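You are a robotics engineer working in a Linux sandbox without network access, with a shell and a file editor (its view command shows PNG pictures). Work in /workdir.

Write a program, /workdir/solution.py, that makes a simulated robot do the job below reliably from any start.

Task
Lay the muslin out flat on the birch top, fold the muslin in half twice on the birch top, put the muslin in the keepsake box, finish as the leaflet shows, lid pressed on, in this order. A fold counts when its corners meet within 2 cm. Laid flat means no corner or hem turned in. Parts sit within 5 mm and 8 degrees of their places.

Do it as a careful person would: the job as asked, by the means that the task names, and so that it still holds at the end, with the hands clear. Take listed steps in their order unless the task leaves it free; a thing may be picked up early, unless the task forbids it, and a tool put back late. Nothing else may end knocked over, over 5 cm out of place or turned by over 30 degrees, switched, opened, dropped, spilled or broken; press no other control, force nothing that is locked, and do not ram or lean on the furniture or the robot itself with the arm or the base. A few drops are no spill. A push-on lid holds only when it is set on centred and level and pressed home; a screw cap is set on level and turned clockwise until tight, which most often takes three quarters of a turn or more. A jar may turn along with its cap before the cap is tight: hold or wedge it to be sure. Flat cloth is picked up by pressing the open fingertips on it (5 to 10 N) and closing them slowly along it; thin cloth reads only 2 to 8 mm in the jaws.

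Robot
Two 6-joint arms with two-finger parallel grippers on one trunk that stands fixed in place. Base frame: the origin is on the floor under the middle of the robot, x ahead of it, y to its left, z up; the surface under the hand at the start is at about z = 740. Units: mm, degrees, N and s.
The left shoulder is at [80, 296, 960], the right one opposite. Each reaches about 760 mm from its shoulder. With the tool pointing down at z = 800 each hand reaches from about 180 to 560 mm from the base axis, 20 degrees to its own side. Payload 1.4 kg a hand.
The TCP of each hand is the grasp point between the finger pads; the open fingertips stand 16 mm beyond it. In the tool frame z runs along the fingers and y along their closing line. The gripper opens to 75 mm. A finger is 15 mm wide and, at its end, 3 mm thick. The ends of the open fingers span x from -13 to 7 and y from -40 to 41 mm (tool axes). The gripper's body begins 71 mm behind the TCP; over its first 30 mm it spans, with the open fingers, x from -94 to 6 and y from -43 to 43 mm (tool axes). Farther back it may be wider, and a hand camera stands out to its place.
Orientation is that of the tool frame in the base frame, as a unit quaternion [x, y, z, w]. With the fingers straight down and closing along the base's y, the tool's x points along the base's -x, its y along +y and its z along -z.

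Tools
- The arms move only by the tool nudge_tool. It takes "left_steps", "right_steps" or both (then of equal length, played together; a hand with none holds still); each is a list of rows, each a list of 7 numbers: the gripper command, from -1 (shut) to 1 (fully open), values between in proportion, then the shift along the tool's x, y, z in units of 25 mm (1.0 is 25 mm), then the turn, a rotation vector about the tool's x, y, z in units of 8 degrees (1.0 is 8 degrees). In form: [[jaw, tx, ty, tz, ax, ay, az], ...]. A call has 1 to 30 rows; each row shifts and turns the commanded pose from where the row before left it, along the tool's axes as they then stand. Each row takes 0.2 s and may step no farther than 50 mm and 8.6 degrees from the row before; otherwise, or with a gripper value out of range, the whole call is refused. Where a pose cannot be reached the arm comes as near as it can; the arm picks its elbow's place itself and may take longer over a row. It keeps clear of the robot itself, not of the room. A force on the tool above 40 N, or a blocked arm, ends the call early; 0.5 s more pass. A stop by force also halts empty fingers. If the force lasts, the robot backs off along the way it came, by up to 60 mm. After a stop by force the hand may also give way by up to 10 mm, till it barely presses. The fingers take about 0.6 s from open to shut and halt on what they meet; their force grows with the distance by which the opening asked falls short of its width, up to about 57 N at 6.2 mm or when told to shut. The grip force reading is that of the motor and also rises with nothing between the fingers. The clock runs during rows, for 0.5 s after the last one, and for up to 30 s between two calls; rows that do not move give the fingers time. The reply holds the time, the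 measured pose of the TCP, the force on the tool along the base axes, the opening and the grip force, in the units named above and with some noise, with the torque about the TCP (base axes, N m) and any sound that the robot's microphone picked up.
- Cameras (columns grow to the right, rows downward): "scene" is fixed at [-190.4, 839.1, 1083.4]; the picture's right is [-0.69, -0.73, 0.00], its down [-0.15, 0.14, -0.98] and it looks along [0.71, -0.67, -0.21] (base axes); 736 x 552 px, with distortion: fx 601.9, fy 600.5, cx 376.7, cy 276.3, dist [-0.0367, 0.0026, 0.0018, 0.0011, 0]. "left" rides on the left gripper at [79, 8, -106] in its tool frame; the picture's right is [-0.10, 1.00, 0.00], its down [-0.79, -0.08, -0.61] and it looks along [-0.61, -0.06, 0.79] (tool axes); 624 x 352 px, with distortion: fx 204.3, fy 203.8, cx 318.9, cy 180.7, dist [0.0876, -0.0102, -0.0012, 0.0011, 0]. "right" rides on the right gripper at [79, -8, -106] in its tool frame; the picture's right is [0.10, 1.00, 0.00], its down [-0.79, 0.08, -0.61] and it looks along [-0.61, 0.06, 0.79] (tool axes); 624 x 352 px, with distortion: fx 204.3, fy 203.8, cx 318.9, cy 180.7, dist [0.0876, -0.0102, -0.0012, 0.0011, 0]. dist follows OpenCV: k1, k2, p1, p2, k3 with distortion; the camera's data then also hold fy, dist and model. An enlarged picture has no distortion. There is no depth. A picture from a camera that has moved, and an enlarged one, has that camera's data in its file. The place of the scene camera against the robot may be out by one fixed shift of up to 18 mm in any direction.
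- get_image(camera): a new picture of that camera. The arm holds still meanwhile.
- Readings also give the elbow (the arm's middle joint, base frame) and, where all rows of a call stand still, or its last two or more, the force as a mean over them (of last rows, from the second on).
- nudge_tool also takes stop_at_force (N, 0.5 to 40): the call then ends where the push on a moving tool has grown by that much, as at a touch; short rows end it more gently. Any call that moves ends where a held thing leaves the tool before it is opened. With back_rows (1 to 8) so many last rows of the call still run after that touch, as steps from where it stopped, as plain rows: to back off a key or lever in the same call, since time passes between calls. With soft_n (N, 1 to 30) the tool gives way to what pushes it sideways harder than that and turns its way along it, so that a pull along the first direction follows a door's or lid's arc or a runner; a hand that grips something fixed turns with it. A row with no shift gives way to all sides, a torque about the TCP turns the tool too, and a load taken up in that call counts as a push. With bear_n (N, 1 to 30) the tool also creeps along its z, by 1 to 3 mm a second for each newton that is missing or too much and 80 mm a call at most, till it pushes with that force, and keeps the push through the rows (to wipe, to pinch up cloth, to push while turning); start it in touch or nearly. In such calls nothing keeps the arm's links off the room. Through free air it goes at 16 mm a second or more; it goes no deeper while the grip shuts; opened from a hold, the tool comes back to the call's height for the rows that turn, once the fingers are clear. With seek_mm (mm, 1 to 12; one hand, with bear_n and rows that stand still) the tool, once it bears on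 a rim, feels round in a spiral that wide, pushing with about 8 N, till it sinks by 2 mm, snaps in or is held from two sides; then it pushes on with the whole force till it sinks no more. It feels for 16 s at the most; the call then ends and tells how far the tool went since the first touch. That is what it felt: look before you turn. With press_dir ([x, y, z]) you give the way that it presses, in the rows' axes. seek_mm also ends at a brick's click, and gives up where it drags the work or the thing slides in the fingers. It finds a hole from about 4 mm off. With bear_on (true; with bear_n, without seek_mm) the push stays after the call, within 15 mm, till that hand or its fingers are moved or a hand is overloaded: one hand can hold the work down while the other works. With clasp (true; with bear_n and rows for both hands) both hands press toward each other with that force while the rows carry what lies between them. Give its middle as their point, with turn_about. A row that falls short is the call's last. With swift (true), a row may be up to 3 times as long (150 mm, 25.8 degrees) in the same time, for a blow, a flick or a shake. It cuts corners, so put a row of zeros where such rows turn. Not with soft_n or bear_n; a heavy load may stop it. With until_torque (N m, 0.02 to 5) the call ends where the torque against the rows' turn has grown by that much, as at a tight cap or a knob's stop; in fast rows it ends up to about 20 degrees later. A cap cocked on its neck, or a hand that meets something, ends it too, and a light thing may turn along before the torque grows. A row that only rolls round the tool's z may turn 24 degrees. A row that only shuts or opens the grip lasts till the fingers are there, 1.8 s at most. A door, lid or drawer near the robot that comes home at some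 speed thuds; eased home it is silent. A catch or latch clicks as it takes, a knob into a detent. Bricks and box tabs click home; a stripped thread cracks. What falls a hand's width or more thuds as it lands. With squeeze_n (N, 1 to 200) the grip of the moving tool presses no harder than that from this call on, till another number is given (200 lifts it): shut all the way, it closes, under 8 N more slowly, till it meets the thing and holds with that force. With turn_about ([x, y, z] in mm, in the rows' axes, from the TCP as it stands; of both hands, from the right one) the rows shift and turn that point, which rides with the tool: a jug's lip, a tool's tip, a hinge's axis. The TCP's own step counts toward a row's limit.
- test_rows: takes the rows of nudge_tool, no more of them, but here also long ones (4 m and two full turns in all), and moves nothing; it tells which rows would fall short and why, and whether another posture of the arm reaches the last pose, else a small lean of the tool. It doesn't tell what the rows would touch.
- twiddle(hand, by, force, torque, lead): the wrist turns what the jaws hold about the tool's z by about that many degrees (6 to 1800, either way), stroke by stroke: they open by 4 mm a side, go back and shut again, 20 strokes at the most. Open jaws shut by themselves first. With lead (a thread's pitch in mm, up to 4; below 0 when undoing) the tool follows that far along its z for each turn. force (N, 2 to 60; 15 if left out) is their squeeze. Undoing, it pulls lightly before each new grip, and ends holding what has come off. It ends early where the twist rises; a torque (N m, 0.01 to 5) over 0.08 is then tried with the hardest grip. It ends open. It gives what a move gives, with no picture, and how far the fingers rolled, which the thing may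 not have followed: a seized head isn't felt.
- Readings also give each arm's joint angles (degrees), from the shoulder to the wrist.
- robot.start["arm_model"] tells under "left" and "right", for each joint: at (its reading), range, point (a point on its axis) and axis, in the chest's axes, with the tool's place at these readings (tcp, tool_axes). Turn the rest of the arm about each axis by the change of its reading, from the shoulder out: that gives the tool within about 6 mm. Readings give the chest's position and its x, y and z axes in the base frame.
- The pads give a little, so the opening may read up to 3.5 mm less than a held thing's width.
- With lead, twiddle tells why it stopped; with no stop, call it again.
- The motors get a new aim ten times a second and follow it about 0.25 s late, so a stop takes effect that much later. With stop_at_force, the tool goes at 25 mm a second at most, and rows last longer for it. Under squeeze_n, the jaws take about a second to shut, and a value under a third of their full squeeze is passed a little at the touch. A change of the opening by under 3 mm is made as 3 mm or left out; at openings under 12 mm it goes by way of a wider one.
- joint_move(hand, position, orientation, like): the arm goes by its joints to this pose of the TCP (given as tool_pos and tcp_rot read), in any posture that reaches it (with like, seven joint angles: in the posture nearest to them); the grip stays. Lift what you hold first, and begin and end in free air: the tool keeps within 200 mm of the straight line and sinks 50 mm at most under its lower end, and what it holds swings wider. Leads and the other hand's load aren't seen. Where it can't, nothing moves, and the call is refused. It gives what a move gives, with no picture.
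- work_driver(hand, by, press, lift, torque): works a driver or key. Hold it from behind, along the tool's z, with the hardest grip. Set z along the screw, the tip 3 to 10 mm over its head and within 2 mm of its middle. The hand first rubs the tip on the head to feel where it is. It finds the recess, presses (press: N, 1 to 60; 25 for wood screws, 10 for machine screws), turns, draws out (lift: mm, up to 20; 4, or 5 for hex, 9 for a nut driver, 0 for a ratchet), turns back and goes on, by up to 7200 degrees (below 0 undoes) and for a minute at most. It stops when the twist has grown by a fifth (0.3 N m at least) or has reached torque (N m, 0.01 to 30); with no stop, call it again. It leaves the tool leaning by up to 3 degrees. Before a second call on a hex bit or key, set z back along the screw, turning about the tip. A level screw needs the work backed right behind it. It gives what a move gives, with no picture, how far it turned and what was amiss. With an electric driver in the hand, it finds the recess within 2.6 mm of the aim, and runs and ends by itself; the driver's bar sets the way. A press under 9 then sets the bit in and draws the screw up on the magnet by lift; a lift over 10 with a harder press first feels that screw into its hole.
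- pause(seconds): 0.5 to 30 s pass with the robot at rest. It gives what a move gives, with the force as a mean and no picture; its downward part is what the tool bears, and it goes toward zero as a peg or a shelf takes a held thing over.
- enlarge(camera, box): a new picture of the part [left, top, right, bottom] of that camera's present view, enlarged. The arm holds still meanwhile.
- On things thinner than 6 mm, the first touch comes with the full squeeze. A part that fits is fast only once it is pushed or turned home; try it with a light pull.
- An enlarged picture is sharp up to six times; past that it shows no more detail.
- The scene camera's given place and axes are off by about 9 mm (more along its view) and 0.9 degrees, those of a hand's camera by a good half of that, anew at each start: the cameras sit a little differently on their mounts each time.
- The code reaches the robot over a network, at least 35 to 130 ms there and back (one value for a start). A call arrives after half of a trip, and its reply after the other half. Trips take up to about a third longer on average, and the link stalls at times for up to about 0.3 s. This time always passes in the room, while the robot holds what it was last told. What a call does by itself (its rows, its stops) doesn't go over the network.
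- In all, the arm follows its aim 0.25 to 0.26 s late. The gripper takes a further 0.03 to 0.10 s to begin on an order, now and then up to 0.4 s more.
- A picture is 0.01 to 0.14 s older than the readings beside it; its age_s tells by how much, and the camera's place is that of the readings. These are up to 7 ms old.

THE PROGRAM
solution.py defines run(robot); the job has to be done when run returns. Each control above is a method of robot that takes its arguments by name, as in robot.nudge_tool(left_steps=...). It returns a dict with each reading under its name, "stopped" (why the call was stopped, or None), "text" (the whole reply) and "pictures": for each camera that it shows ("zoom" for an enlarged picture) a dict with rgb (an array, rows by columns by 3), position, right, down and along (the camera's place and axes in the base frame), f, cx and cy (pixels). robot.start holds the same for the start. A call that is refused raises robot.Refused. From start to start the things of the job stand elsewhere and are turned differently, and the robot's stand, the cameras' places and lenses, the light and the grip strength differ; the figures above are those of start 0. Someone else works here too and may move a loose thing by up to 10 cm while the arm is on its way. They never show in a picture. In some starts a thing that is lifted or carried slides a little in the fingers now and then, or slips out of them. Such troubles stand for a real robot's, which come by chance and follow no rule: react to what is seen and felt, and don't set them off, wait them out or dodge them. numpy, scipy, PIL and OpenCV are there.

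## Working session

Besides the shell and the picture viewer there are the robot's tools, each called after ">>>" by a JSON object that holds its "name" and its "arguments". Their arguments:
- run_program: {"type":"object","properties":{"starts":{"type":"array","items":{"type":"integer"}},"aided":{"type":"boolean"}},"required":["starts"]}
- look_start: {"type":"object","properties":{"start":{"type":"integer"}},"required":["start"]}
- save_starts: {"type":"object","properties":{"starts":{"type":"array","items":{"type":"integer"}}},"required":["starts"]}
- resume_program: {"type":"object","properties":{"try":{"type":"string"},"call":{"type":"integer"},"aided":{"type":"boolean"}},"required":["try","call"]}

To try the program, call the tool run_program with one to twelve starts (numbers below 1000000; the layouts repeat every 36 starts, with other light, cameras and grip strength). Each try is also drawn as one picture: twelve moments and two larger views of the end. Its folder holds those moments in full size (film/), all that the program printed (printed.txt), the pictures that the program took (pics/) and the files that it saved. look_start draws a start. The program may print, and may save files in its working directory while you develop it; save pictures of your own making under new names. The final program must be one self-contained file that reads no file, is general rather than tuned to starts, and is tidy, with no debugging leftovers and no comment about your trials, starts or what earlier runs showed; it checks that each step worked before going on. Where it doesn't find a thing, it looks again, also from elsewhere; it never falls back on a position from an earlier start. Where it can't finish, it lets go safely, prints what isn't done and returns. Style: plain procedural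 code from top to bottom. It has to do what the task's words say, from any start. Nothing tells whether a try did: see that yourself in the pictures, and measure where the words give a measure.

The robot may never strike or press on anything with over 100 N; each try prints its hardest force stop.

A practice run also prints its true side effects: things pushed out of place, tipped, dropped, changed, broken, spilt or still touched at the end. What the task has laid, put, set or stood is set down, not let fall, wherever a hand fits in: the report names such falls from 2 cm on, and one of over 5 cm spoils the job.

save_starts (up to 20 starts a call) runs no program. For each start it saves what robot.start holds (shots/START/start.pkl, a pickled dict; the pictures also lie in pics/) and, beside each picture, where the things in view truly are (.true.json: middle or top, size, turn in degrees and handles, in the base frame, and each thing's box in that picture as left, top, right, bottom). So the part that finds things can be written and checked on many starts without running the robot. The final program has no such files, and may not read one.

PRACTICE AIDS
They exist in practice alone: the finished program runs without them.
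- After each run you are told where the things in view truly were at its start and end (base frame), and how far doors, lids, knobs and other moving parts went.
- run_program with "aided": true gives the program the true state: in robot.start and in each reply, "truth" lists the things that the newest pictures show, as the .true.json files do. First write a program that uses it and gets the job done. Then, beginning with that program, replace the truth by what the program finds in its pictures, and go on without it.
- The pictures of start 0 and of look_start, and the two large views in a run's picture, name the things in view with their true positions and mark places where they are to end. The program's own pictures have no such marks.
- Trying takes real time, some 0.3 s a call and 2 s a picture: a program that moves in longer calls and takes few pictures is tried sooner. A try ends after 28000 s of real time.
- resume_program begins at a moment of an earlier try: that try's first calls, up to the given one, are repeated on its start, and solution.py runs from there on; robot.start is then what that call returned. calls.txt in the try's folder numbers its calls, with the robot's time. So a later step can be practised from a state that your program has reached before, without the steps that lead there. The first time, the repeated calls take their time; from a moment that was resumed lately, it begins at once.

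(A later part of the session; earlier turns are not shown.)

```bash
cd /workdir && grep -n "6, 6, 4" src/p4_parts.py && grep -n "def seated" -A45 src/p4_parts.py
```

```text
361:    seen = fit(name, views, goal, (3, 3, 4, 6, 6, 4), (6, 4, 3, 3))
356:def seated(name):
357-    """Whether the part is seen to sit in its place."""
358-    views = [look('left', seat(name)[0] + SIZE[name][2] * Z, yaw, 170 if name == 'lid' else 120) for yaw in (-25, 15)]
359-    see_holder(name, views, LEVEL)
360-    goal = seat(name)
361-    seen = fit(name, views, goal, (3, 3, 4, 6, 6, 4), (6, 4, 3, 3))
362-    THINGS[name] = seen or goal
363-    return bool(seen) and np.all(abs(seen[0] - goal[0]) < 6) and np.linalg.norm(turn_vector(seen[1] @ goal[1].T)) < 8
364-
365-
366-def pack(name):
367-    """Takes a part with the left hand and sets it in its place. True if it then sits there."""
368-    goal = take('left', name, seat(name), True)
369-    if not goal:
370-        return False
371-    hover = hand_for(goal, TABLE + 97 - goal[0][2])
372-    if not carry('left', name, raised('left', aimed('left'), 25)):
373-        return False
374-    look_at_held(name)
375-    beside = hover[0] + (placed([0, -125 - SIZE[name][1] / 2, 0], THINGS['box']) - goal[0])[1] * Y
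376-    if not carry('left', name, (beside, hover[1]), hover):
377-        return False
378-    for aside in ((0, 0), (-1.2, -.5), (-1.8, .5)):
379-        if not carry('left', name, hand_for(goal, HOVER[name])):
380-            return False
381-        if hook_lid(goal) and press_home() if name == 'lid' else insert(name, goal, aside):
382-            release('left', 6)
383-            return seated(name) and (name != 'lid' or STATE['snapped'])
384-    if holds('left'):
385-        set_down('left', name, (STATE['middle'], goal[1]))
386-    return False
387-
388-
389-def put_in_place(name):
390-    for _ in range(6):
391-        if distance(THINGS[name][0], STATE['middle']) > 40:
392-            bring(name, STATE['middle'])
393-        see_holder(name, find('left', 'box'), LEVEL)
394-        done = pack(name) or over('box', THINGS[name][0]) and name != 'lid' and seated(name)
395-        park('left')
396-        if done:
397-            return
398-    raise RuntimeError(f'the {name} is not in its place')
```

```bash
cd /workdir && sed -i '361s/(3, 3, 4, 6, 6, 4)/(3, 3, 4, 2.5, 2.5, 4)/' src/p4_parts.py && cp solution.py dev/solution_132.py && cat src/p[1-8]*.py > solution.py && cp solution.py dev/sol.py && python dev/chk.py; diff solution.py dev/solution_132.py; wc -l solution.py; python -m py_compile solution.py && echo ok
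```

```text
1520c1520
<     seen = fit(name, views, goal, (3, 3, 4, 2.5, 2.5, 4), (6, 4, 3, 3))
---
>     seen = fit(name, views, goal, (3, 3, 4, 6, 6, 4), (6, 4, 3, 3))
1905 solution.py
ok
```

```bash
cd /workdir && ls -d tries/* 2>/dev/null | tail -5; ls | head -30; cat dev/un2.py | head -40; grep -n "def runs" -A12 dev/*.py | head -30
```

```text
__pycache__
dev
pics
runs
shots
solution.py
src
start0
from un import *
ims=[]
for r in runs(132):
    P,T=uload(r); T=np.array(T); N=news(r); last={}
    for t,what in N: last[what]=t
    if 'the muslin is in the box' not in last: continue
    row=[]
    for what,size in (('the muslin lies flat',340),('the muslin is folded once',340),('the muslin is folded twice',200),('the muslin is in the box',200)):
        i=np.nonzero(T<=last[what]+.6)[0][-1]; vs=[uview(r,*p) for p in P[i-1:i+1]]
        edge=muslin_outline(vs,np.array({340:[400,90,740],200:[400,400,740]}[size])); mid=edge.mean(0); z=743 if size==340 else 749
        a,b=(top(v,mid,(size,size),z,size/340) for v in vs)
        im=np.where(((a.max(2)>70)&((np.arange(a.shape[1])[None]<170)|(b.max(2)<70)))[...,None],a,b).copy() if size==340 else b
        im=np.clip((im[:340,:340].astype(float)-40)*1.3,0,255).astype(np.uint8)
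        sz=rectangle(edge)[1]; label(im,f'{sno(r)} {sz[0]:.0f}x{sz[1]:.0f} a{spread(edge):.2f} c{creases(vs,edge)}'); ims.append(im)
        print(sno(r),what,sz,round(spread(edge),2),creases(vs,edge),[round(g) for _,_,g in corners(edge).values()])
cv2.imwrite('a.png',mont(ims[:24],4,340)); cv2.imwrite('c.png',mont(ims[24:],4,340))
dev/off.py:19:def runs(n): return sorted(glob.glob(f'/workdir/runs/{int(n):03d}_start*'),key=lambda r:int(r.split('start')[-1]))
dev/off.py-20-def sno(r): return int(r.split('start')[-1])
dev/off.py-21-def load10(r):
dev/off.py-22-    V=load(r); e,t=pickle.load(open(r+'/cal.pkl','rb')); ERROR.update(e); THINGS.update(t); return V
```

```bash
cd /workdir && for n in 129 130 131 132; do for r in runs/${n}_start*; do echo -n "$(basename $r):$(tail -1 $r/calls.txt | grep -oE '[0-9]+\.[0-9]+' | head -1) "; done; echo; done; ls runs | sed 's/.*start//' | sort -n | uniq | tr '\n' ' '
```

```text
129_start1:800.6 129_start12:801.4 129_start37:811.1 129_start39:800.2 129_start42:801.0 129_start46:800.1 129_start49:800.1 129_start5:800.4 129_start52:802.4 129_start57:802.0 129_start69:800.6 129_start8:800.9 
130_start72:1112.2 130_start74:1010.7 130_start76:1500.8 130_start79:956.2 130_start81:940.2 130_start83:75.1 130_start87:1165.0 130_start89:1163.8 130_start92:1196.9 130_start94:1188.0 130_start96:938.0 130_start99:941.1 
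131_start109:1500.8 131_start111:1042.6 131_start113:1501.7 131_start114:962.2 131_start116:1038.5 131_start119:1500.5 131_start120:1501.3 131_start122:958.1 131_start138:1127.3 131_start141:1044.5 131_start142:1500.4 131_start143:933.3 
132_start154:2144.7 132_start157:921.7 132_start160:1146.4 132_start162:1503.5 132_start163:1020.5 132_start165:1345.8 132_start167:1103.3 132_start169:1717.0 132_start170:1327.1 132_start172:1726.0 132_start173:2094.7 132_start175:1313.1 
0 1 2 3 4 5 6 7 8 9 10 11 12 13 14 15 16 17 18 19 20 21 22 23 24 26 29 30 31 33 34 35 37 39 42 46 49 50 52 54 55 57 69 70 72 74 76 79 81 83 87 89 92 94 96 99 109 111 113 114 116 119 120 122 138 141 142 143 154 157 160 162 163 165 167 169 170 172 173 175 
```

>>> {"name": "run_program", "arguments": {"starts": [176,177,178,179,180,181,182,183,184,185], "aided": false}}

```text
start 176: the program ran to its end; ended at 1020 s after 843 calls; force stops 0; side effects: none; picture: runs/133_start176/film.png
truly, at the start (base frame, mm): muslin middle [519.0, 42.0, 764.0], its own corners [[444.0, 54.0, 741.0], [479.0, 11.0, 741.0], [553.0, -50.0, 785.0], [509.0, 112.0, 741.0]], 22% lying open; birch top top [536.0, -5.0, 740.0], turned -90.0 degrees; keepsake box inside top [375.0, 315.0, 744.0], turned -90.0 degrees; little tray middle [563.0, -190.0, 756.0], turned -103.0 degrees; tooth tin middle [515.0, -395.0, 758.0], turned -138.0 degrees; toy brick middle [425.0, -411.0, 758.0], turned -94.0 degrees; keepsake lid middle [367.0, -262.0, 769.0], turned -94.0 degrees; keepsake box middle [375.0, 315.0, 775.0], turned -90.0 degrees; lid board middle [413.0, -291.0, 743.0], turned -94.0 degrees; room light switch middle [300.0, -483.0, 1150.0], slid to -0.0 (shut 0.0, open 4.0)
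truly, at the end (base frame, mm): birch top top [536.0, -5.0, 740.0], turned -90.0 degrees; keepsake lid middle [386.0, 329.0, 818.0], turned -90.0 degrees; keepsake box middle [386.0, 329.0, 775.0], turned -90.0 degrees; room light switch middle [300.0, -483.0, 1150.0], slid to -0.0 (shut 0.0, open 4.0); lid board middle [413.0, -291.0, 743.0], turned -94.0 degrees
truly, parts that move: room light switch slides from 0 (shut) to 4 (open) mm: -0 at the start, -0 to -0 on the way, -0 at the end; pink kit box left back ear turns from 90 (shut) to 0 (open) degrees: 0 at the start, 0 to 0 on the way, 0 at the end; pink kit box left lid wing turns from 90 (shut) to 0 (open) degrees: 0 at the start, 0 to 0 on the way, 0 at the end; pink kit box lid flap turns from 90 (shut) to 0 (open) degrees: 0 at the start, 0 to 0 on the way, 0 at the end; pink kit box left side turns from 90 (shut) to 0 (open) degrees: -0 at the start, -0 to -0 on the way, -0 at the end; pink kit box back wall turns from 90 (shut) to 0 (open) degrees: -0 at the start, -0 to -0 on the way, -0 at the end; pink kit box lid turns from 90 (shut) to 0 (open) degrees: -0 at the start, -0 to -0 on the way, -0 at the end
306 s: the muslin lies flat.
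337 s: the muslin is folded once.
430 s: the muslin is folded twice.
606 s: the muslin is in the box.
729 s: the tray is in its place.
828 s: the tin is in its place.
920 s: the brick is in its place.
1020 s: the lid is in its place.
Done: the muslin is folded, the box is packed and its lid is pressed on.

start 177: the program ran to its end; ended at 104 s after 94 calls; force stops 0; side effects: none; picture: runs/133_start177/film.png
truly, at the start (base frame, mm): muslin middle [388.0, 41.0, 758.0], its own corners [[286.0, 65.0, 744.0], [332.0, -32.0, 741.0], [446.0, -41.0, 742.0], [432.0, 124.0, 741.0]], 27% lying open; birch top top [436.0, -5.0, 740.0], turned -90.0 degrees; keepsake box inside top [275.0, 315.0, 744.0], turned -90.0 degrees; little tray middle [465.0, -157.0, 756.0], turned -91.0 degrees; tooth tin middle [466.0, -319.0, 758.0], turned -78.0 degrees; toy brick middle [326.0, -409.0, 756.0], turned -111.0 degrees; keepsake lid middle [266.0, -228.0, 769.0], turned -173.0 degrees; room light switch middle [200.0, -483.0, 1150.0], slid to -0.0 (shut 0.0, open 4.0); keepsake box middle [275.0, 315.0, 775.0], turned -90.0 degrees; lid board middle [338.0, -264.0, 743.0], turned -90.0 degrees; pink baby t-shirt middle [641.0, 88.0, 770.0], its own corners (two of the hem, then the upper outer ends) [[581.0, 52.0, 742.0], [622.0, 73.0, 741.0], [717.0, 38.0, 744.0], [598.0, 179.0, 741.0]], the middle of its top edge [716.0, 132.0, 749.0], 24% lying open; leaflet middle [641.0, -280.0, 873.0], turned -90.0 degrees; leaflet middle [649.0, 470.0, 873.0], turned -90.0 degrees
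truly, at the end (base frame, mm): muslin middle [388.0, 41.0, 758.0], its own corners [[286.0, 65.0, 744.0], [332.0, -32.0, 741.0], [446.0, -41.0, 742.0], [432.0, 124.0, 741.0]], 27% lying open; birch top top [436.0, -5.0, 740.0], turned -90.0 degrees; keepsake box inside top [275.0, 315.0, 744.0], turned -90.0 degrees; little tray middle [465.0, -157.0, 756.0], turned -91.0 degrees; tooth tin middle [466.0, -319.0, 758.0], turned -78.0 degrees; toy brick middle [326.0, -409.0, 756.0], turned -111.0 degrees; keepsake lid middle [266.0, -243.0, 769.0], turned -180.0 degrees; keepsake box middle [275.0, 315.0, 775.0], turned -90.0 degrees; lid board middle [338.0, -264.0, 743.0], turned -90.0 degrees; room light switch middle [200.0, -483.0, 1150.0], slid to -0.0 (shut 0.0, open 4.0); leaflet middle [641.0, -280.0, 873.0], turned -90.0 degrees; leaflet middle [649.0, 470.0, 873.0], turned -90.0 degrees
truly, parts that move: room light switch slides from 0 (shut) to 4 (open) mm: -0 at the start, -0 to -0 on the way, -0 at the end
Stopped, because 'NoneType' object is not subscriptable. Not in place: muslin, tray, tin, brick, lid.

start 178: the program ran to its end; ended at 1083 s after 860 calls; force stops 0; side effects: none; picture: runs/133_start178/film.png
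truly, at the start (base frame, mm): muslin middle [390.0, 26.0, 761.0], its own corners [[302.0, 54.0, 744.0], [347.0, -12.0, 741.0], [471.0, -22.0, 742.0], [399.0, 136.0, 741.0]], 24% lying open; birch top top [436.0, -5.0, 740.0], turned -90.0 degrees; keepsake box inside top [275.0, 315.0, 744.0], turned -90.0 degrees; little tray middle [492.0, -262.0, 756.0], turned -91.0 degrees; tooth tin middle [492.0, -417.0, 758.0], turned -119.0 degrees; toy brick middle [387.0, -440.0, 756.0], turned -176.0 degrees; keepsake lid middle [321.0, -204.0, 769.0], turned 84.0 degrees; keepsake box middle [275.0, 315.0, 775.0], turned -90.0 degrees; lid board middle [366.0, -292.0, 743.0], turned -91.0 degrees; pink baby t-shirt middle [641.0, 88.0, 770.0], its own corners (two of the hem, then the upper outer ends) [[581.0, 52.0, 742.0], [622.0, 73.0, 741.0], [717.0, 38.0, 744.0], [598.0, 179.0, 741.0]], the middle of its top edge [716.0, 132.0, 749.0], 24% lying open; leaflet middle [649.0, -275.0, 873.0], turned -90.0 degrees; leaflet middle [649.0, 470.0, 873.0], turned -90.0 degrees
truly, at the end (base frame, mm): birch top top [436.0, -5.0, 740.0], turned -90.0 degrees; keepsake lid middle [288.0, 329.0, 818.0], turned 90.0 degrees; keepsake box middle [288.0, 329.0, 775.0], turned -90.0 degrees; lid board middle [366.0, -292.0, 743.0], turned -91.0 degrees; leaflet middle [649.0, -275.0, 873.0], turned -90.0 degrees; leaflet middle [649.0, 470.0, 873.0], turned -90.0 degrees
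truly, parts that move: room light switch slides from 0 (shut) to 4 (open) mm: -0 at the start, -0 to -0 on the way, -0 at the end
378 s: the muslin lies flat.
408 s: the muslin is folded once.
500 s: the muslin is folded twice.
661 s: the muslin is in the box.
790 s: the tray is in its place.
888 s: the tin is in its place.
978 s: the brick is in its place.
1083 s: the lid is in its place.
Done: the muslin is folded, the box is packed and its lid is pressed on.

start 179: the program ran to its end; ended at 1408 s after 1078 calls; force stops 0; side effects: none; picture: runs/133_start179/film.png
truly, at the start (base frame, mm): muslin middle [454.0, 30.0, 763.0], its own corners [[376.0, 71.0, 746.0], [406.0, -23.0, 741.0], [516.0, -47.0, 756.0], [452.0, 115.0, 752.0]], 20% lying open; keepsake box inside top [375.0, 315.0, 744.0], turned -90.0 degrees; little tray middle [566.0, -232.0, 756.0], turned -89.0 degrees; tooth tin middle [583.0, -402.0, 758.0], turned -150.0 degrees; toy brick middle [373.0, -413.0, 756.0], turned 175.0 degrees; keepsake lid middle [392.0, -242.0, 769.0], turned -89.0 degrees; keepsake box middle [375.0, 315.0, 775.0], turned -90.0 degrees; lid board middle [441.0, -266.0, 743.0], turned -89.0 degrees; room light switch middle [300.0, -483.0, 1150.0], slid to -0.0 (shut 0.0, open 4.0)
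truly, at the end (base frame, mm): birch top top [536.0, -5.0, 740.0], turned -90.0 degrees; keepsake lid middle [386.0, 328.0, 818.0], turned -90.0 degrees; keepsake box middle [386.0, 328.0, 775.0], turned -90.0 degrees; room light switch middle [300.0, -483.0, 1150.0], slid to -0.0 (shut 0.0, open 4.0); lid board middle [441.0, -266.0, 743.0], turned -89.0 degrees
truly, parts that move: room light switch slides from 0 (shut) to 4 (open) mm: -0 at the start, -0 to -0 on the way, -0 at the end; pink kit box left back ear turns from 90 (shut) to 0 (open) degrees: 0 at the start, 0 to 0 on the way, 0 at the end; pink kit box left lid wing turns from 90 (shut) to 0 (open) degrees: 0 at the start, 0 to 0 on the way, 0 at the end; pink kit box lid flap turns from 90 (shut) to 0 (open) degrees: 0 at the start, 0 to 0 on the way, 0 at the end; pink kit box left front ear turns from 90 (shut) to 0 (open) degrees: -0 at the start, -0 to -0 on the way, -0 at the end; pink kit box left side turns from 90 (shut) to 0 (open) degrees: -0 at the start, -0 to -0 on the way, -0 at the end; pink kit box front wall turns from 90 (shut) to 0 (open) degrees: -0 at the start, -0 to -0 on the way, -0 at the end; pink kit box wall top turns from 90 (shut) to 0 (open) degrees: -0 at the start, -0 to -0 on the way, -0 at the end
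268 s: the muslin lies flat.
670 s: the muslin lies flat.
706 s: the muslin is folded once.
818 s: the muslin is folded twice.
977 s: the muslin is in the box.
1101 s: the tray is in its place.
1206 s: the tin is in its place.
1305 s: the brick is in its place.
1408 s: the lid is in its place.
Done: the muslin is folded, the box is packed and its lid is pressed on.

start 180: the program ran to its end; ended at 2954 s after 2284 calls; force stops 0; side effects: none; picture: runs/133_start180/film.png
truly, at the start (base frame, mm): muslin middle [444.0, 51.0, 758.0], its own corners [[354.0, 88.0, 747.0], [394.0, 5.0, 741.0], [508.0, -1.0, 742.0], [453.0, 124.0, 741.0]], 21% lying open; birch top top [536.0, -5.0, 740.0], turned -90.0 degrees; keepsake box inside top [375.0, 315.0, 744.0], turned -90.0 degrees; little tray middle [563.0, -230.0, 756.0], turned -98.0 degrees; tooth tin middle [582.0, -390.0, 757.0], turned 61.0 degrees; toy brick middle [463.0, -378.0, 758.0], turned -91.0 degrees; keepsake lid middle [376.0, -148.0, 769.0], turned -102.0 degrees; keepsake box middle [375.0, 315.0, 775.0], turned -90.0 degrees; lid board middle [434.0, -245.0, 743.0], turned -98.0 degrees
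truly, at the end (base frame, mm): birch top top [536.0, -5.0, 740.0], turned -90.0 degrees; keepsake lid middle [383.0, 333.0, 818.0], turned -89.0 degrees; keepsake box middle [383.0, 333.0, 775.0], turned -89.0 degrees; lid board middle [434.0, -245.0, 743.0], turned -98.0 degrees
truly, parts that move: pink kit box lid turns from 90 (shut) to 0 (open) degrees: -0 at the start, -0 to -0 on the way, -0 at the end; pink kit box right lid wing turns from 90 (shut) to 0 (open) degrees: 0 at the start, 0 to 0 on the way, 0 at the end
210 s: the muslin lies flat.
244 s: the muslin is folded once.
1054 s: the muslin lies flat.
1083 s: the muslin is folded once.
1192 s: the muslin is folded twice.
2246 s: the muslin lies flat.
2276 s: the muslin is folded once.
2383 s: the muslin is folded twice.
2534 s: the muslin is in the box.
2648 s: the tray is in its place.
2741 s: the tin is in its place.
2862 s: the brick is in its place.
2954 s: the lid is in its place.
Done: the muslin is folded, the box is packed and its lid is pressed on.

start 181: the program ran to its end; ended at 1003 s after 809 calls; force stops 0; side effects: none; picture: runs/133_start181/film.png
truly, at the start (base frame, mm): muslin middle [498.0, 35.0, 757.0], its own corners [[409.0, 68.0, 747.0], [444.0, -17.0, 741.0], [557.0, -56.0, 743.0], [523.0, 100.0, 742.0]], 26% lying open; birch top top [536.0, -5.0, 740.0], turned -90.0 degrees; keepsake box inside top [375.0, 315.0, 744.0], turned -90.0 degrees; little tray middle [573.0, -213.0, 756.0], turned -110.0 degrees; tooth tin middle [591.0, -372.0, 758.0], turned -119.0 degrees; toy brick middle [407.0, -381.0, 758.0], turned 104.0 degrees; keepsake lid middle [345.0, -224.0, 769.0], turned -7.0 degrees; room light switch middle [300.0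, -483.0, 1150.0], slid to -0.0 (shut 0.0, open 4.0); keepsake box middle [375.0, 315.0, 775.0], turned -90.0 degrees; lid board middle [435.0, -260.0, 743.0], turned -91.0 degrees
truly, at the end (base frame, mm): birch top top [536.0, -5.0, 740.0], turned -90.0 degrees; keepsake lid middle [387.0, 331.0, 818.0], turned 0.0 degrees; room light switch middle [300.0, -483.0, 1150.0], slid to -0.0 (shut 0.0, open 4.0); keepsake box middle [387.0, 331.0, 775.0], turned -90.0 degrees; lid board middle [435.0, -260.0, 743.0], turned -91.0 degrees
truly, parts that move: room light switch slides from 0 (shut) to 4 (open) mm: -0 at the start, -0 to -0 on the way, -0 at the end
302 s: the muslin lies flat.
329 s: the muslin is folded once.
420 s: the muslin is folded twice.
582 s: the muslin is in the box.
706 s: the tray is in its place.
809 s: the tin is in its place.
903 s: the brick is in its place.
1003 s: the lid is in its place.
Done: the muslin is folded, the box is packed and its lid is pressed on.

start 182: the program ran to its end; ended at 1206 s after 979 calls; force stops 0; side effects: none; picture: runs/133_start182/film.png
truly, at the start (base frame, mm): muslin middle [455.0, 46.0, 760.0], its own corners [[371.0, 82.0, 749.0], [409.0, -1.0, 741.0], [529.0, 8.0, 742.0], [467.0, 124.0, 741.0]], 22% lying open; birch top top [536.0, -5.0, 740.0], turned -90.0 degrees; keepsake box inside top [375.0, 315.0, 744.0], turned -90.0 degrees; little tray middle [561.0, -171.0, 756.0], turned -114.0 degrees; tooth tin middle [568.0, -422.0, 756.0], turned 80.0 degrees; toy brick middle [460.0, -394.0, 758.0], turned -90.0 degrees; keepsake lid middle [348.0, -226.0, 769.0], turned 95.0 degrees; room light switch middle [300.0, -483.0, 1150.0], slid to -0.0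 (shut 0.0, open 4.0); keepsake box middle [375.0, 315.0, 775.0], turned -90.0 degrees; lid board middle [440.0, -275.0, 743.0], turned -90.0 degrees
truly, at the end (base frame, mm): birch top top [536.0, -5.0, 740.0], turned -90.0 degrees; keepsake lid middle [386.0, 328.0, 818.0], turned 91.0 degrees; keepsake box middle [386.0, 328.0, 775.0], turned -89.0 degrees; room light switch middle [300.0, -483.0, 1150.0], slid to -0.0 (shut 0.0, open 4.0); lid board middle [440.0, -275.0, 743.0], turned -90.0 degrees
truly, parts that move: room light switch slides from 0 (shut) to 4 (open) mm: -0 at the start, -0 to -0 on the way, -0 at the end
448 s: the muslin lies flat.
478 s: the muslin is folded once.
588 s: the muslin is folded twice.
748 s: the muslin is in the box.
873 s: the tray is in its place.
970 s: the tin is in its place.
1101 s: the brick is in its place.
1206 s: the lid is in its place.
Done: the muslin is folded, the box is packed and its lid is pressed on.

start 183: the program ran to its end; ended at 1051 s after 853 calls; force stops 0; side effects: none; picture: runs/133_start183/film.png
truly, at the start (base frame, mm): muslin middle [482.0, 32.0, 761.0], its own corners [[398.0, 53.0, 746.0], [441.0, -11.0, 741.0], [567.0, 3.0, 741.0], [490.0, 116.0, 741.0]], 23% lying open; birch top top [536.0, -5.0, 740.0], turned -90.0 degrees; keepsake box inside top [375.0, 315.0, 744.0], turned -90.0 degrees; little tray middle [563.0, -213.0, 756.0], turned -88.0 degrees; tooth tin middle [542.0, -375.0, 758.0], turned -169.0 degrees; toy brick middle [612.0, -378.0, 755.0], turned 0.0 degrees; keepsake lid middle [381.0, -191.0, 769.0], turned -14.0 degrees; keepsake box middle [375.0, 315.0, 775.0], turned -90.0 degrees; lid board middle [438.0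, -248.0, 743.0], turned -88.0 degrees
truly, at the end (base frame, mm): birch top top [536.0, -5.0, 740.0], turned -90.0 degrees; keepsake lid middle [386.0, 327.0, 818.0], turned 0.0 degrees; keepsake box middle [386.0, 327.0, 775.0], turned -90.0 degrees; room light switch middle [300.0, -483.0, 1150.0], slid to -0.0 (shut 0.0, open 4.0); lid board middle [438.0, -248.0, 743.0], turned -88.0 degrees
truly, parts that move: room light switch slides from 0 (shut) to 4 (open) mm: -0 at the start, -0 to -0 on the way, -0 at the end
252 s: the muslin lies flat.
288 s: the muslin is folded once.
421 s: the muslin is folded twice.
598 s: the muslin is in the box.
727 s: the tray is in its place.
826 s: the tin is in its place.
951 s: the brick is in its place.
1051 s: the lid is in its place.
Done: the muslin is folded, the box is packed and its lid is pressed on.

start 184: the program ran to its end; ended at 1082 s after 921 calls; force stops 0; side effects: none; picture: runs/133_start184/film.png
truly, at the start (base frame, mm): muslin middle [514.0, 34.0, 763.0], its own corners [[431.0, 76.0, 760.0], [471.0, -1.0, 741.0], [568.0, -50.0, 742.0], [497.0, 100.0, 740.0]], 21% lying open; birch top top [536.0, -5.0, 740.0], turned -90.0 degrees; keepsake box inside top [375.0, 315.0, 744.0], turned -90.0 degrees; little tray middle [588.0, -254.0, 756.0], turned -96.0 degrees; tooth tin middle [528.0, -412.0, 758.0], turned -38.0 degrees; toy brick middle [424.0, -370.0, 758.0], turned 82.0 degrees; keepsake lid middle [405.0, -198.0, 769.0], turned 16.0 degrees; keepsake box middle [375.0, 315.0, 775.0], turned -90.0 degrees; lid board middle [460.0, -272.0, 743.0], turned -96.0 degrees
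truly, at the end (base frame, mm): birch top top [536.0, -5.0, 740.0], turned -90.0 degrees; keepsake lid middle [386.0, 325.0, 818.0], turned 1.0 degrees; keepsake box middle [386.0, 325.0, 775.0], turned -89.0 degrees; room light switch middle [300.0, -483.0, 1150.0], slid to -0.0 (shut 0.0, open 4.0); lid board middle [459.0, -272.0, 743.0], turned -96.0 degrees
truly, parts that move: room light switch slides from 0 (shut) to 4 (open) mm: -0 at the start, -0 to -0 on the way, -0 at the end
284 s: the muslin lies flat.
314 s: the muslin is folded once.
512 s: the muslin is folded twice.
667 s: the muslin is in the box.
787 s: the tray is in its place.
881 s: the tin is in its place.
983 s: the brick is in its place.
1082 s: the lid is in its place.
Done: the muslin is folded, the box is packed and its lid is pressed on.

start 185: the program ran to its end; ended at 1314 s after 1084 calls; force stops 0; side effects: none; picture: runs/133_start185/film.png
truly, at the start (base frame, mm): muslin middle [499.0, -53.0, 762.0], its own corners [[408.0, -51.0, 745.0], [457.0, -103.0, 741.0], [556.0, -121.0, 747.0], [508.0, 37.0, 741.0]], 21% lying open; birch top top [536.0, -105.0, 740.0], turned -90.0 degrees; keepsake box inside top [375.0, 215.0, 744.0], turned -90.0 degrees; little tray middle [582.0, -334.0, 756.0], turned -92.0 degrees; tooth tin middle [530.0, -485.0, 758.0], turned 79.0 degrees; toy brick middle [609.0, -488.0, 758.0], turned 168.0 degrees; keepsake lid middle [389.0, -266.0, 769.0], turned 14.0 degrees; keepsake box middle [375.0, 215.0, 775.0], turned -90.0 degrees; lid board middle [455.0, -361.0, 743.0], turned -92.0 degrees
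truly, at the end (base frame, mm): birch top top [536.0, -105.0, 740.0], turned -90.0 degrees; keepsake lid middle [388.0, 230.0, 818.0], turned 0.0 degrees; keepsake box middle [388.0, 230.0, 775.0], turned -90.0 degrees; lid board middle [455.0, -360.0, 743.0], turned -92.0 degrees; room light switch middle [300.0, -583.0, 1150.0], slid to -0.0 (shut 0.0, open 4.0)
truly, parts that move: room light switch slides from 0 (shut) to 4 (open) mm: -0 at the start, -0 to -0 on the way, -0 at the end
625 s: the muslin lies flat.
651 s: the muslin is folded once.
741 s: the muslin is folded twice.
896 s: the muslin is in the box.
1016 s: the tray is in its place.
1105 s: the tin is in its place.
1196 s: the brick is in its place.
1314 s: the lid is in its place.
Done: the muslin is folded, the box is packed and its lid is pressed on.
```

```bash
cd /workdir; tail -5 runs/133_start177/calls.txt | cut -c1-200; tail -30 solution.py
```

```text
90 99.6 s nudge_tool
91 101.0 s nudge_tool
92 102.0 s nudge_tool
93 103.1 s nudge_tool
94 104.3 s nudge_tool


def withdraw():
    """Sets down whatever a hand holds, and takes both hands clear."""
    for hand in HANDS:
        if JAW[hand] == 0 and opening(hand) > 8:
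            lower(hand, (at_height(where(hand)[0], TABLE + FINGERTIP), where(hand)[1]))
        grip([hand], 75)
        lift([hand], 100)
        park(hand)


def run(robot):
    to_do = ['muslin', 'tray', 'tin', 'brick', 'lid']
    begin(robot)
    try:
        calibrate()
        STATE['home'] = THINGS['box']
        clear_lane()
        find_brink()
        pack_muslin()
        announce(f'the {to_do.pop(0)} is in the box')
        slide_box(STATE['home'][0])
        while to_do:
            put_in_place(to_do[0])
            announce(f'the {to_do.pop(0)} is in its place')
        print('Done: the muslin is folded, the box is packed and its lid is pressed on.')
    except Exception as trouble:
        print(f'Stopped, because {trouble}. Not in place: {", ".join(to_do) or "the box"}.')
        withdraw()
```

```bash
cd /workdir/dev && sed -i 's/runs(132)/runs(133)/' un2.py && timeout 45 python un2.py 2>&1 | tail -36
```

```text
178 the muslin is in the box [147.1 142.1] 0.27 1367 [5, 1, 2, 8]
fit 0.10673585106303059
179 the muslin lies flat [273.  277.5] 1.0 193 [7, 7, 1, 3]
179 the muslin is folded once [138.1 280.8] 0.52 0 [3, 2, 2, 3]
179 the muslin is folded twice [141.4 142.3] 0.26 761 [2, 3, 3, 3]
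179 the muslin is in the box [142.1 144.6] 0.25 806 [6, 7, 1, 3]
fit 0.16384341825266657
180 the muslin lies flat [266.1 277. ] 0.95 543 [4, 20, 14, 2]
180 the muslin is folded once [136.5 277.5] 0.5 0 [5, 5, 10, 4]
180 the muslin is folded twice [140.8 139.8] 0.26 53 [1, 4, 2, 7]
180 the muslin is in the box [145.  147.3] 0.26 720 [2, 10, 1, 3]
fit 0.1101478556436335
181 the muslin lies flat [272.7 258.1] 0.9 478 [0, 14, -3, 6]
181 the muslin is folded once [139.6 280.6] 0.51 30 [2, 4, 5, 6]
181 the muslin is folded twice [147.4 140.5] 0.26 91 [2, 9, 4, 6]
181 the muslin is in the box [142.6 149.5] 0.25 1899 [7, 11, -3, 4]
fit 0.13718715225255615
182 the muslin lies flat [272.7 274.4] 0.99 666 [8, 3, 6, 8]
182 the muslin is folded once [138.  280.3] 0.51 0 [2, 1, 4, 6]
182 the muslin is folded twice [143.5 138.3] 0.26 2 [3, 2, 4, 4]
182 the muslin is in the box [148.4 152.5] 0.27 1292 [6, 10, 3, 1]
fit 0.12160770500937254
183 the muslin lies flat [272.5 275.9] 0.99 403 [2, 2, 4, 4]
183 the muslin is folded once [136.5 279.4] 0.5 0 [3, 3, 2, 5]
183 the muslin is folded twice [144.7 139.1] 0.26 22 [3, 7, 4, 3]
183 the muslin is in the box [152.2 147.6] 0.28 679 [4, 7, 5, 7]
fit 0.10149442323004432
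184 the muslin lies flat [276.4 274.3] 0.99 311 [2, 5, 1, 7]
184 the muslin is folded once [139.9 278.5] 0.51 142 [2, 3, 2, 3]
184 the muslin is folded twice [143.  138.2] 0.26 3 [2, 2, 3, 1]
184 the muslin is in the box [147.  142.4] 0.26 717 [4, 7, 2, -2]
fit 0.08011343900304456
185 the muslin lies flat [276.5 277.5] 1.02 103 [1, 2, 6, 1]
185 the muslin is folded once [138. 279.] 0.51 0 [3, 3, 3, 3]
185 the muslin is folded twice [147.5 139.5] 0.26 369 [2, 11, 2, 1]
185 the muslin is in the box [153.9 166.8] 0.29 896 [1, 8, -1, 5]
```

View /workdir/dev/a.png

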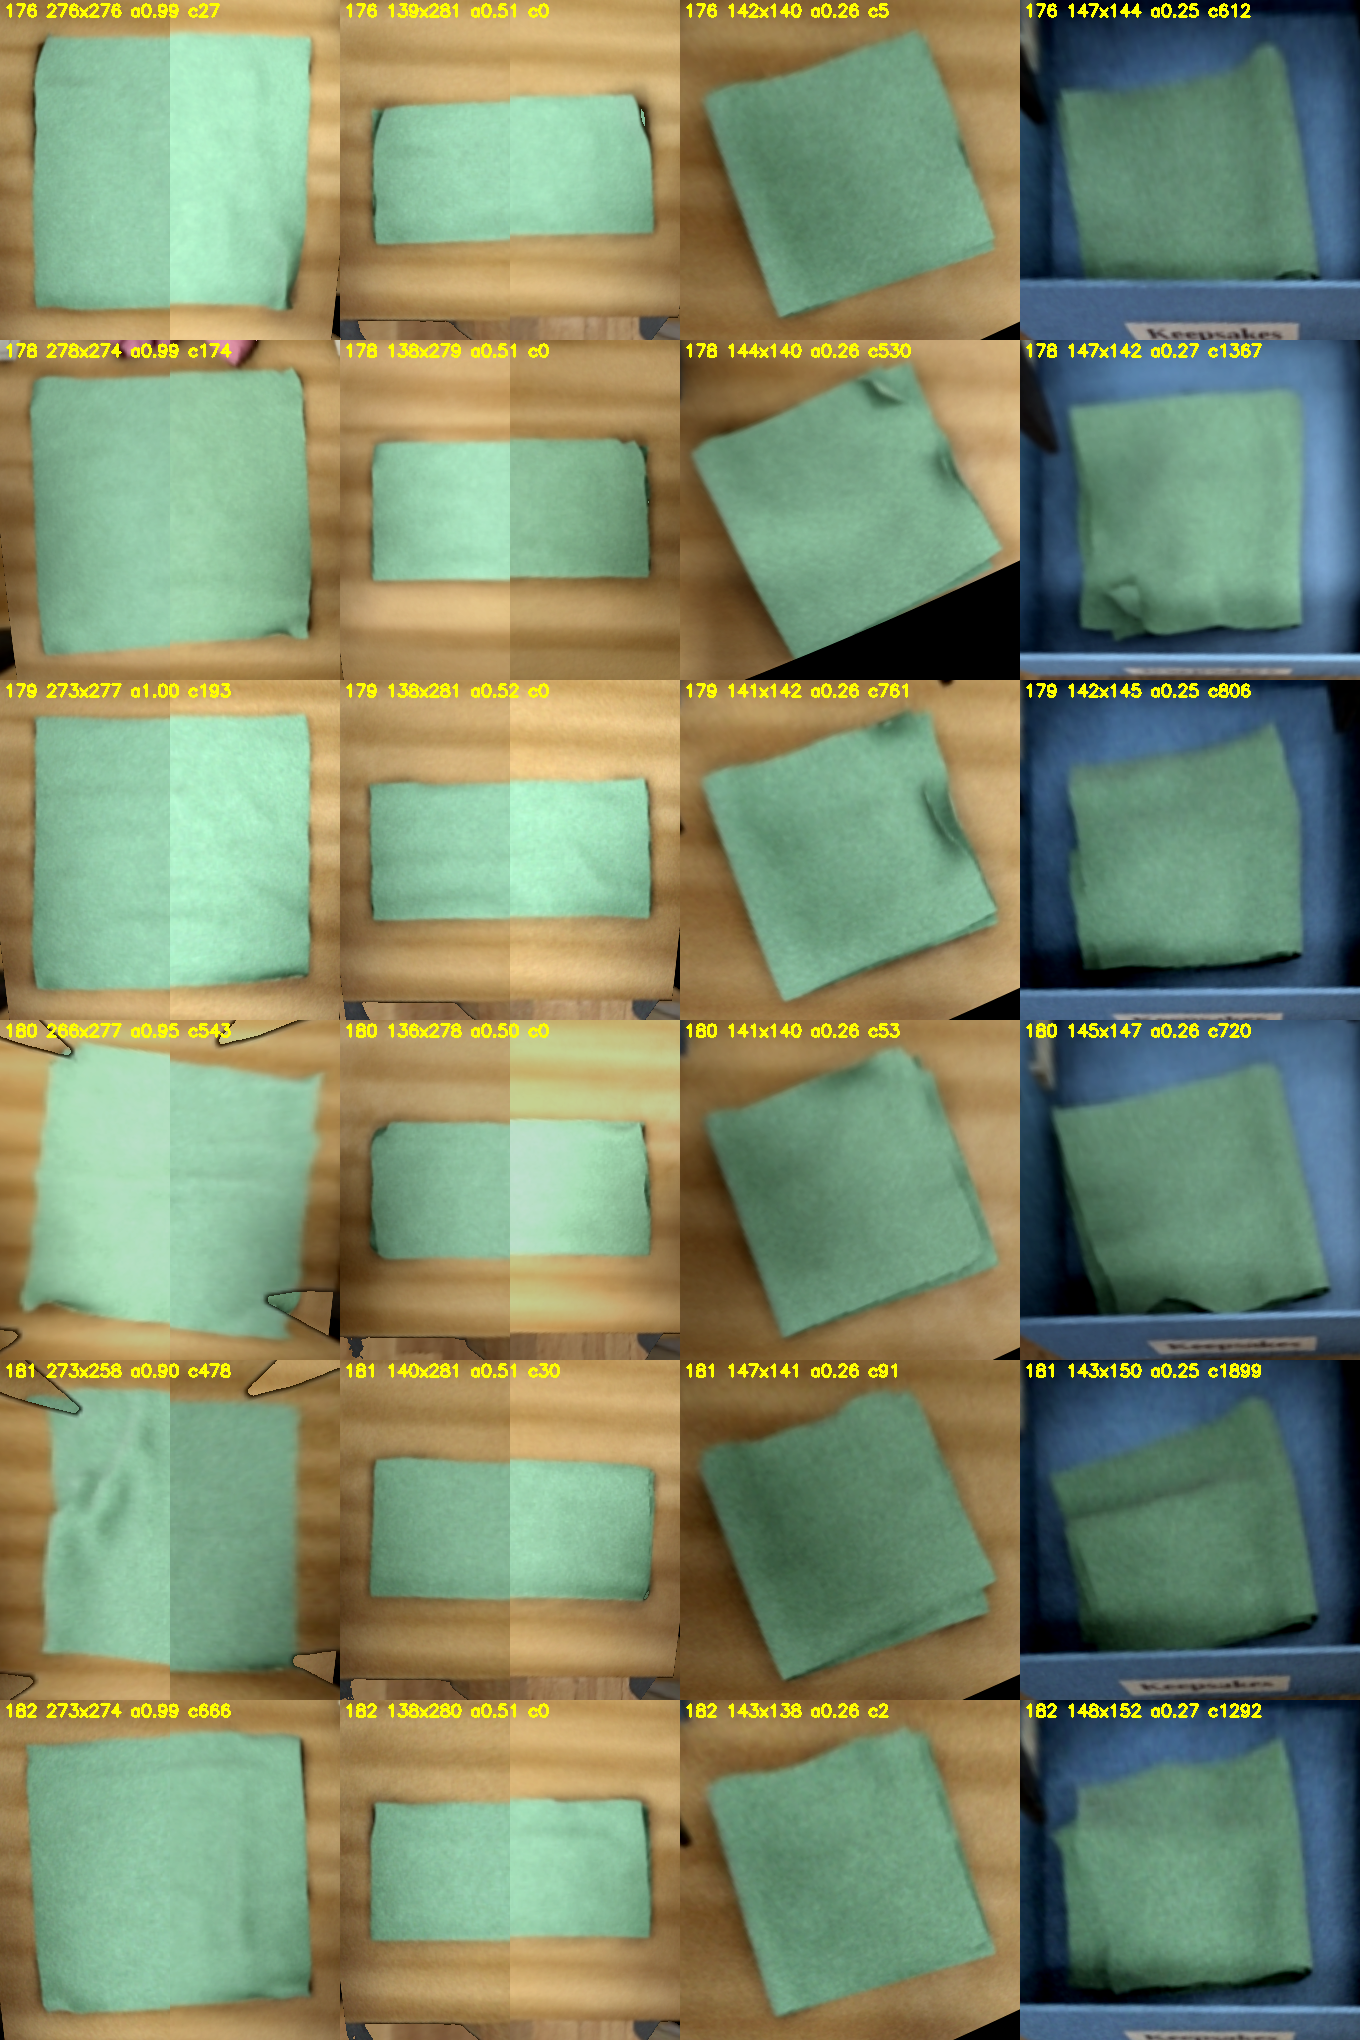

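View /workdir/dev/c.png

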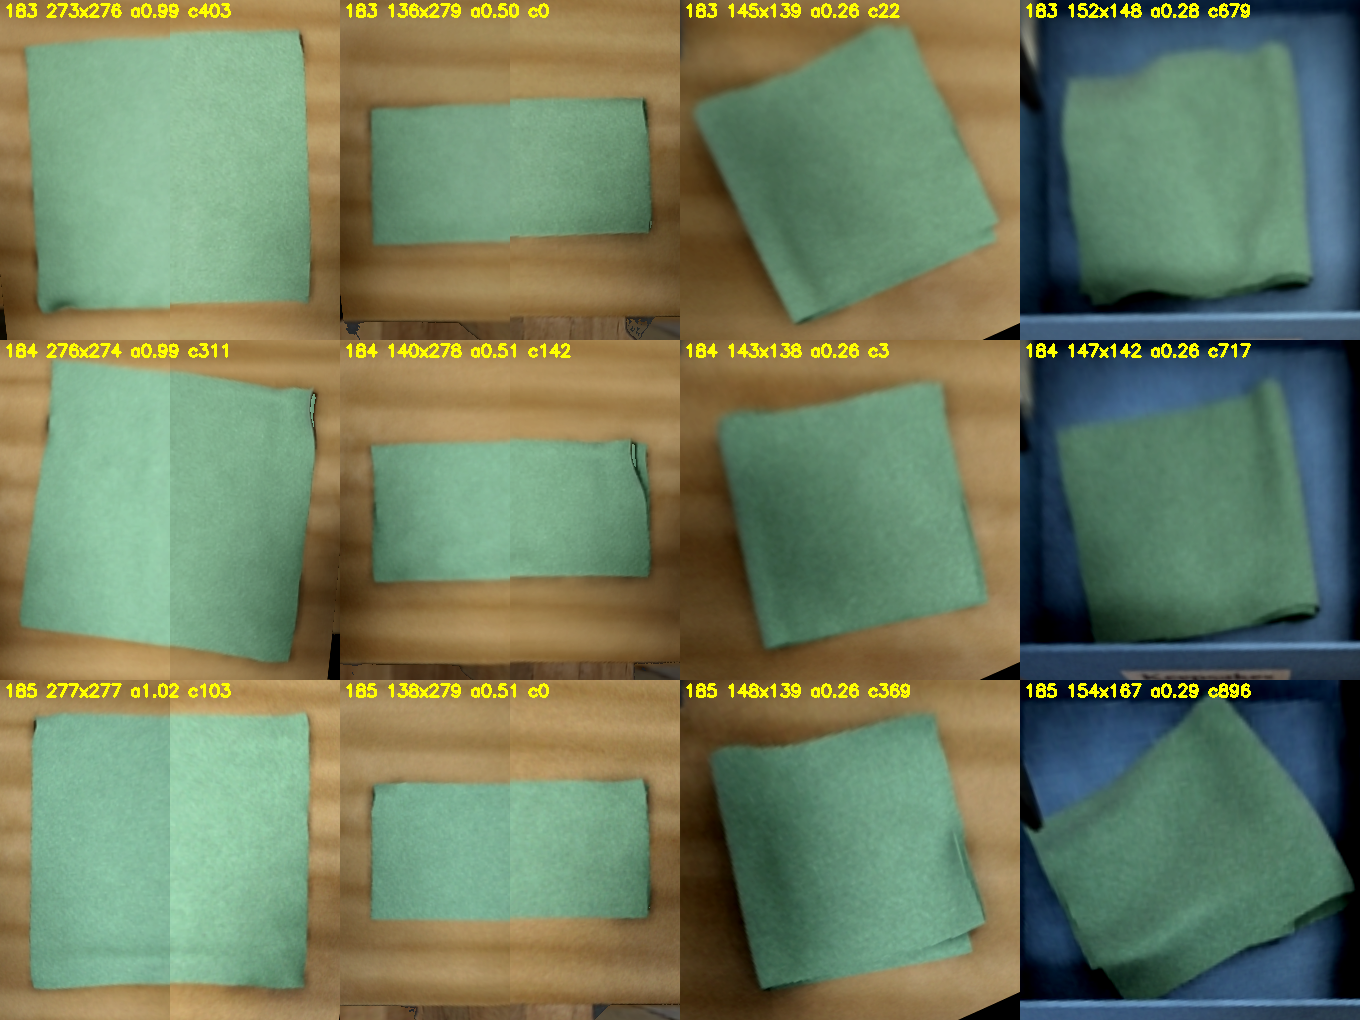

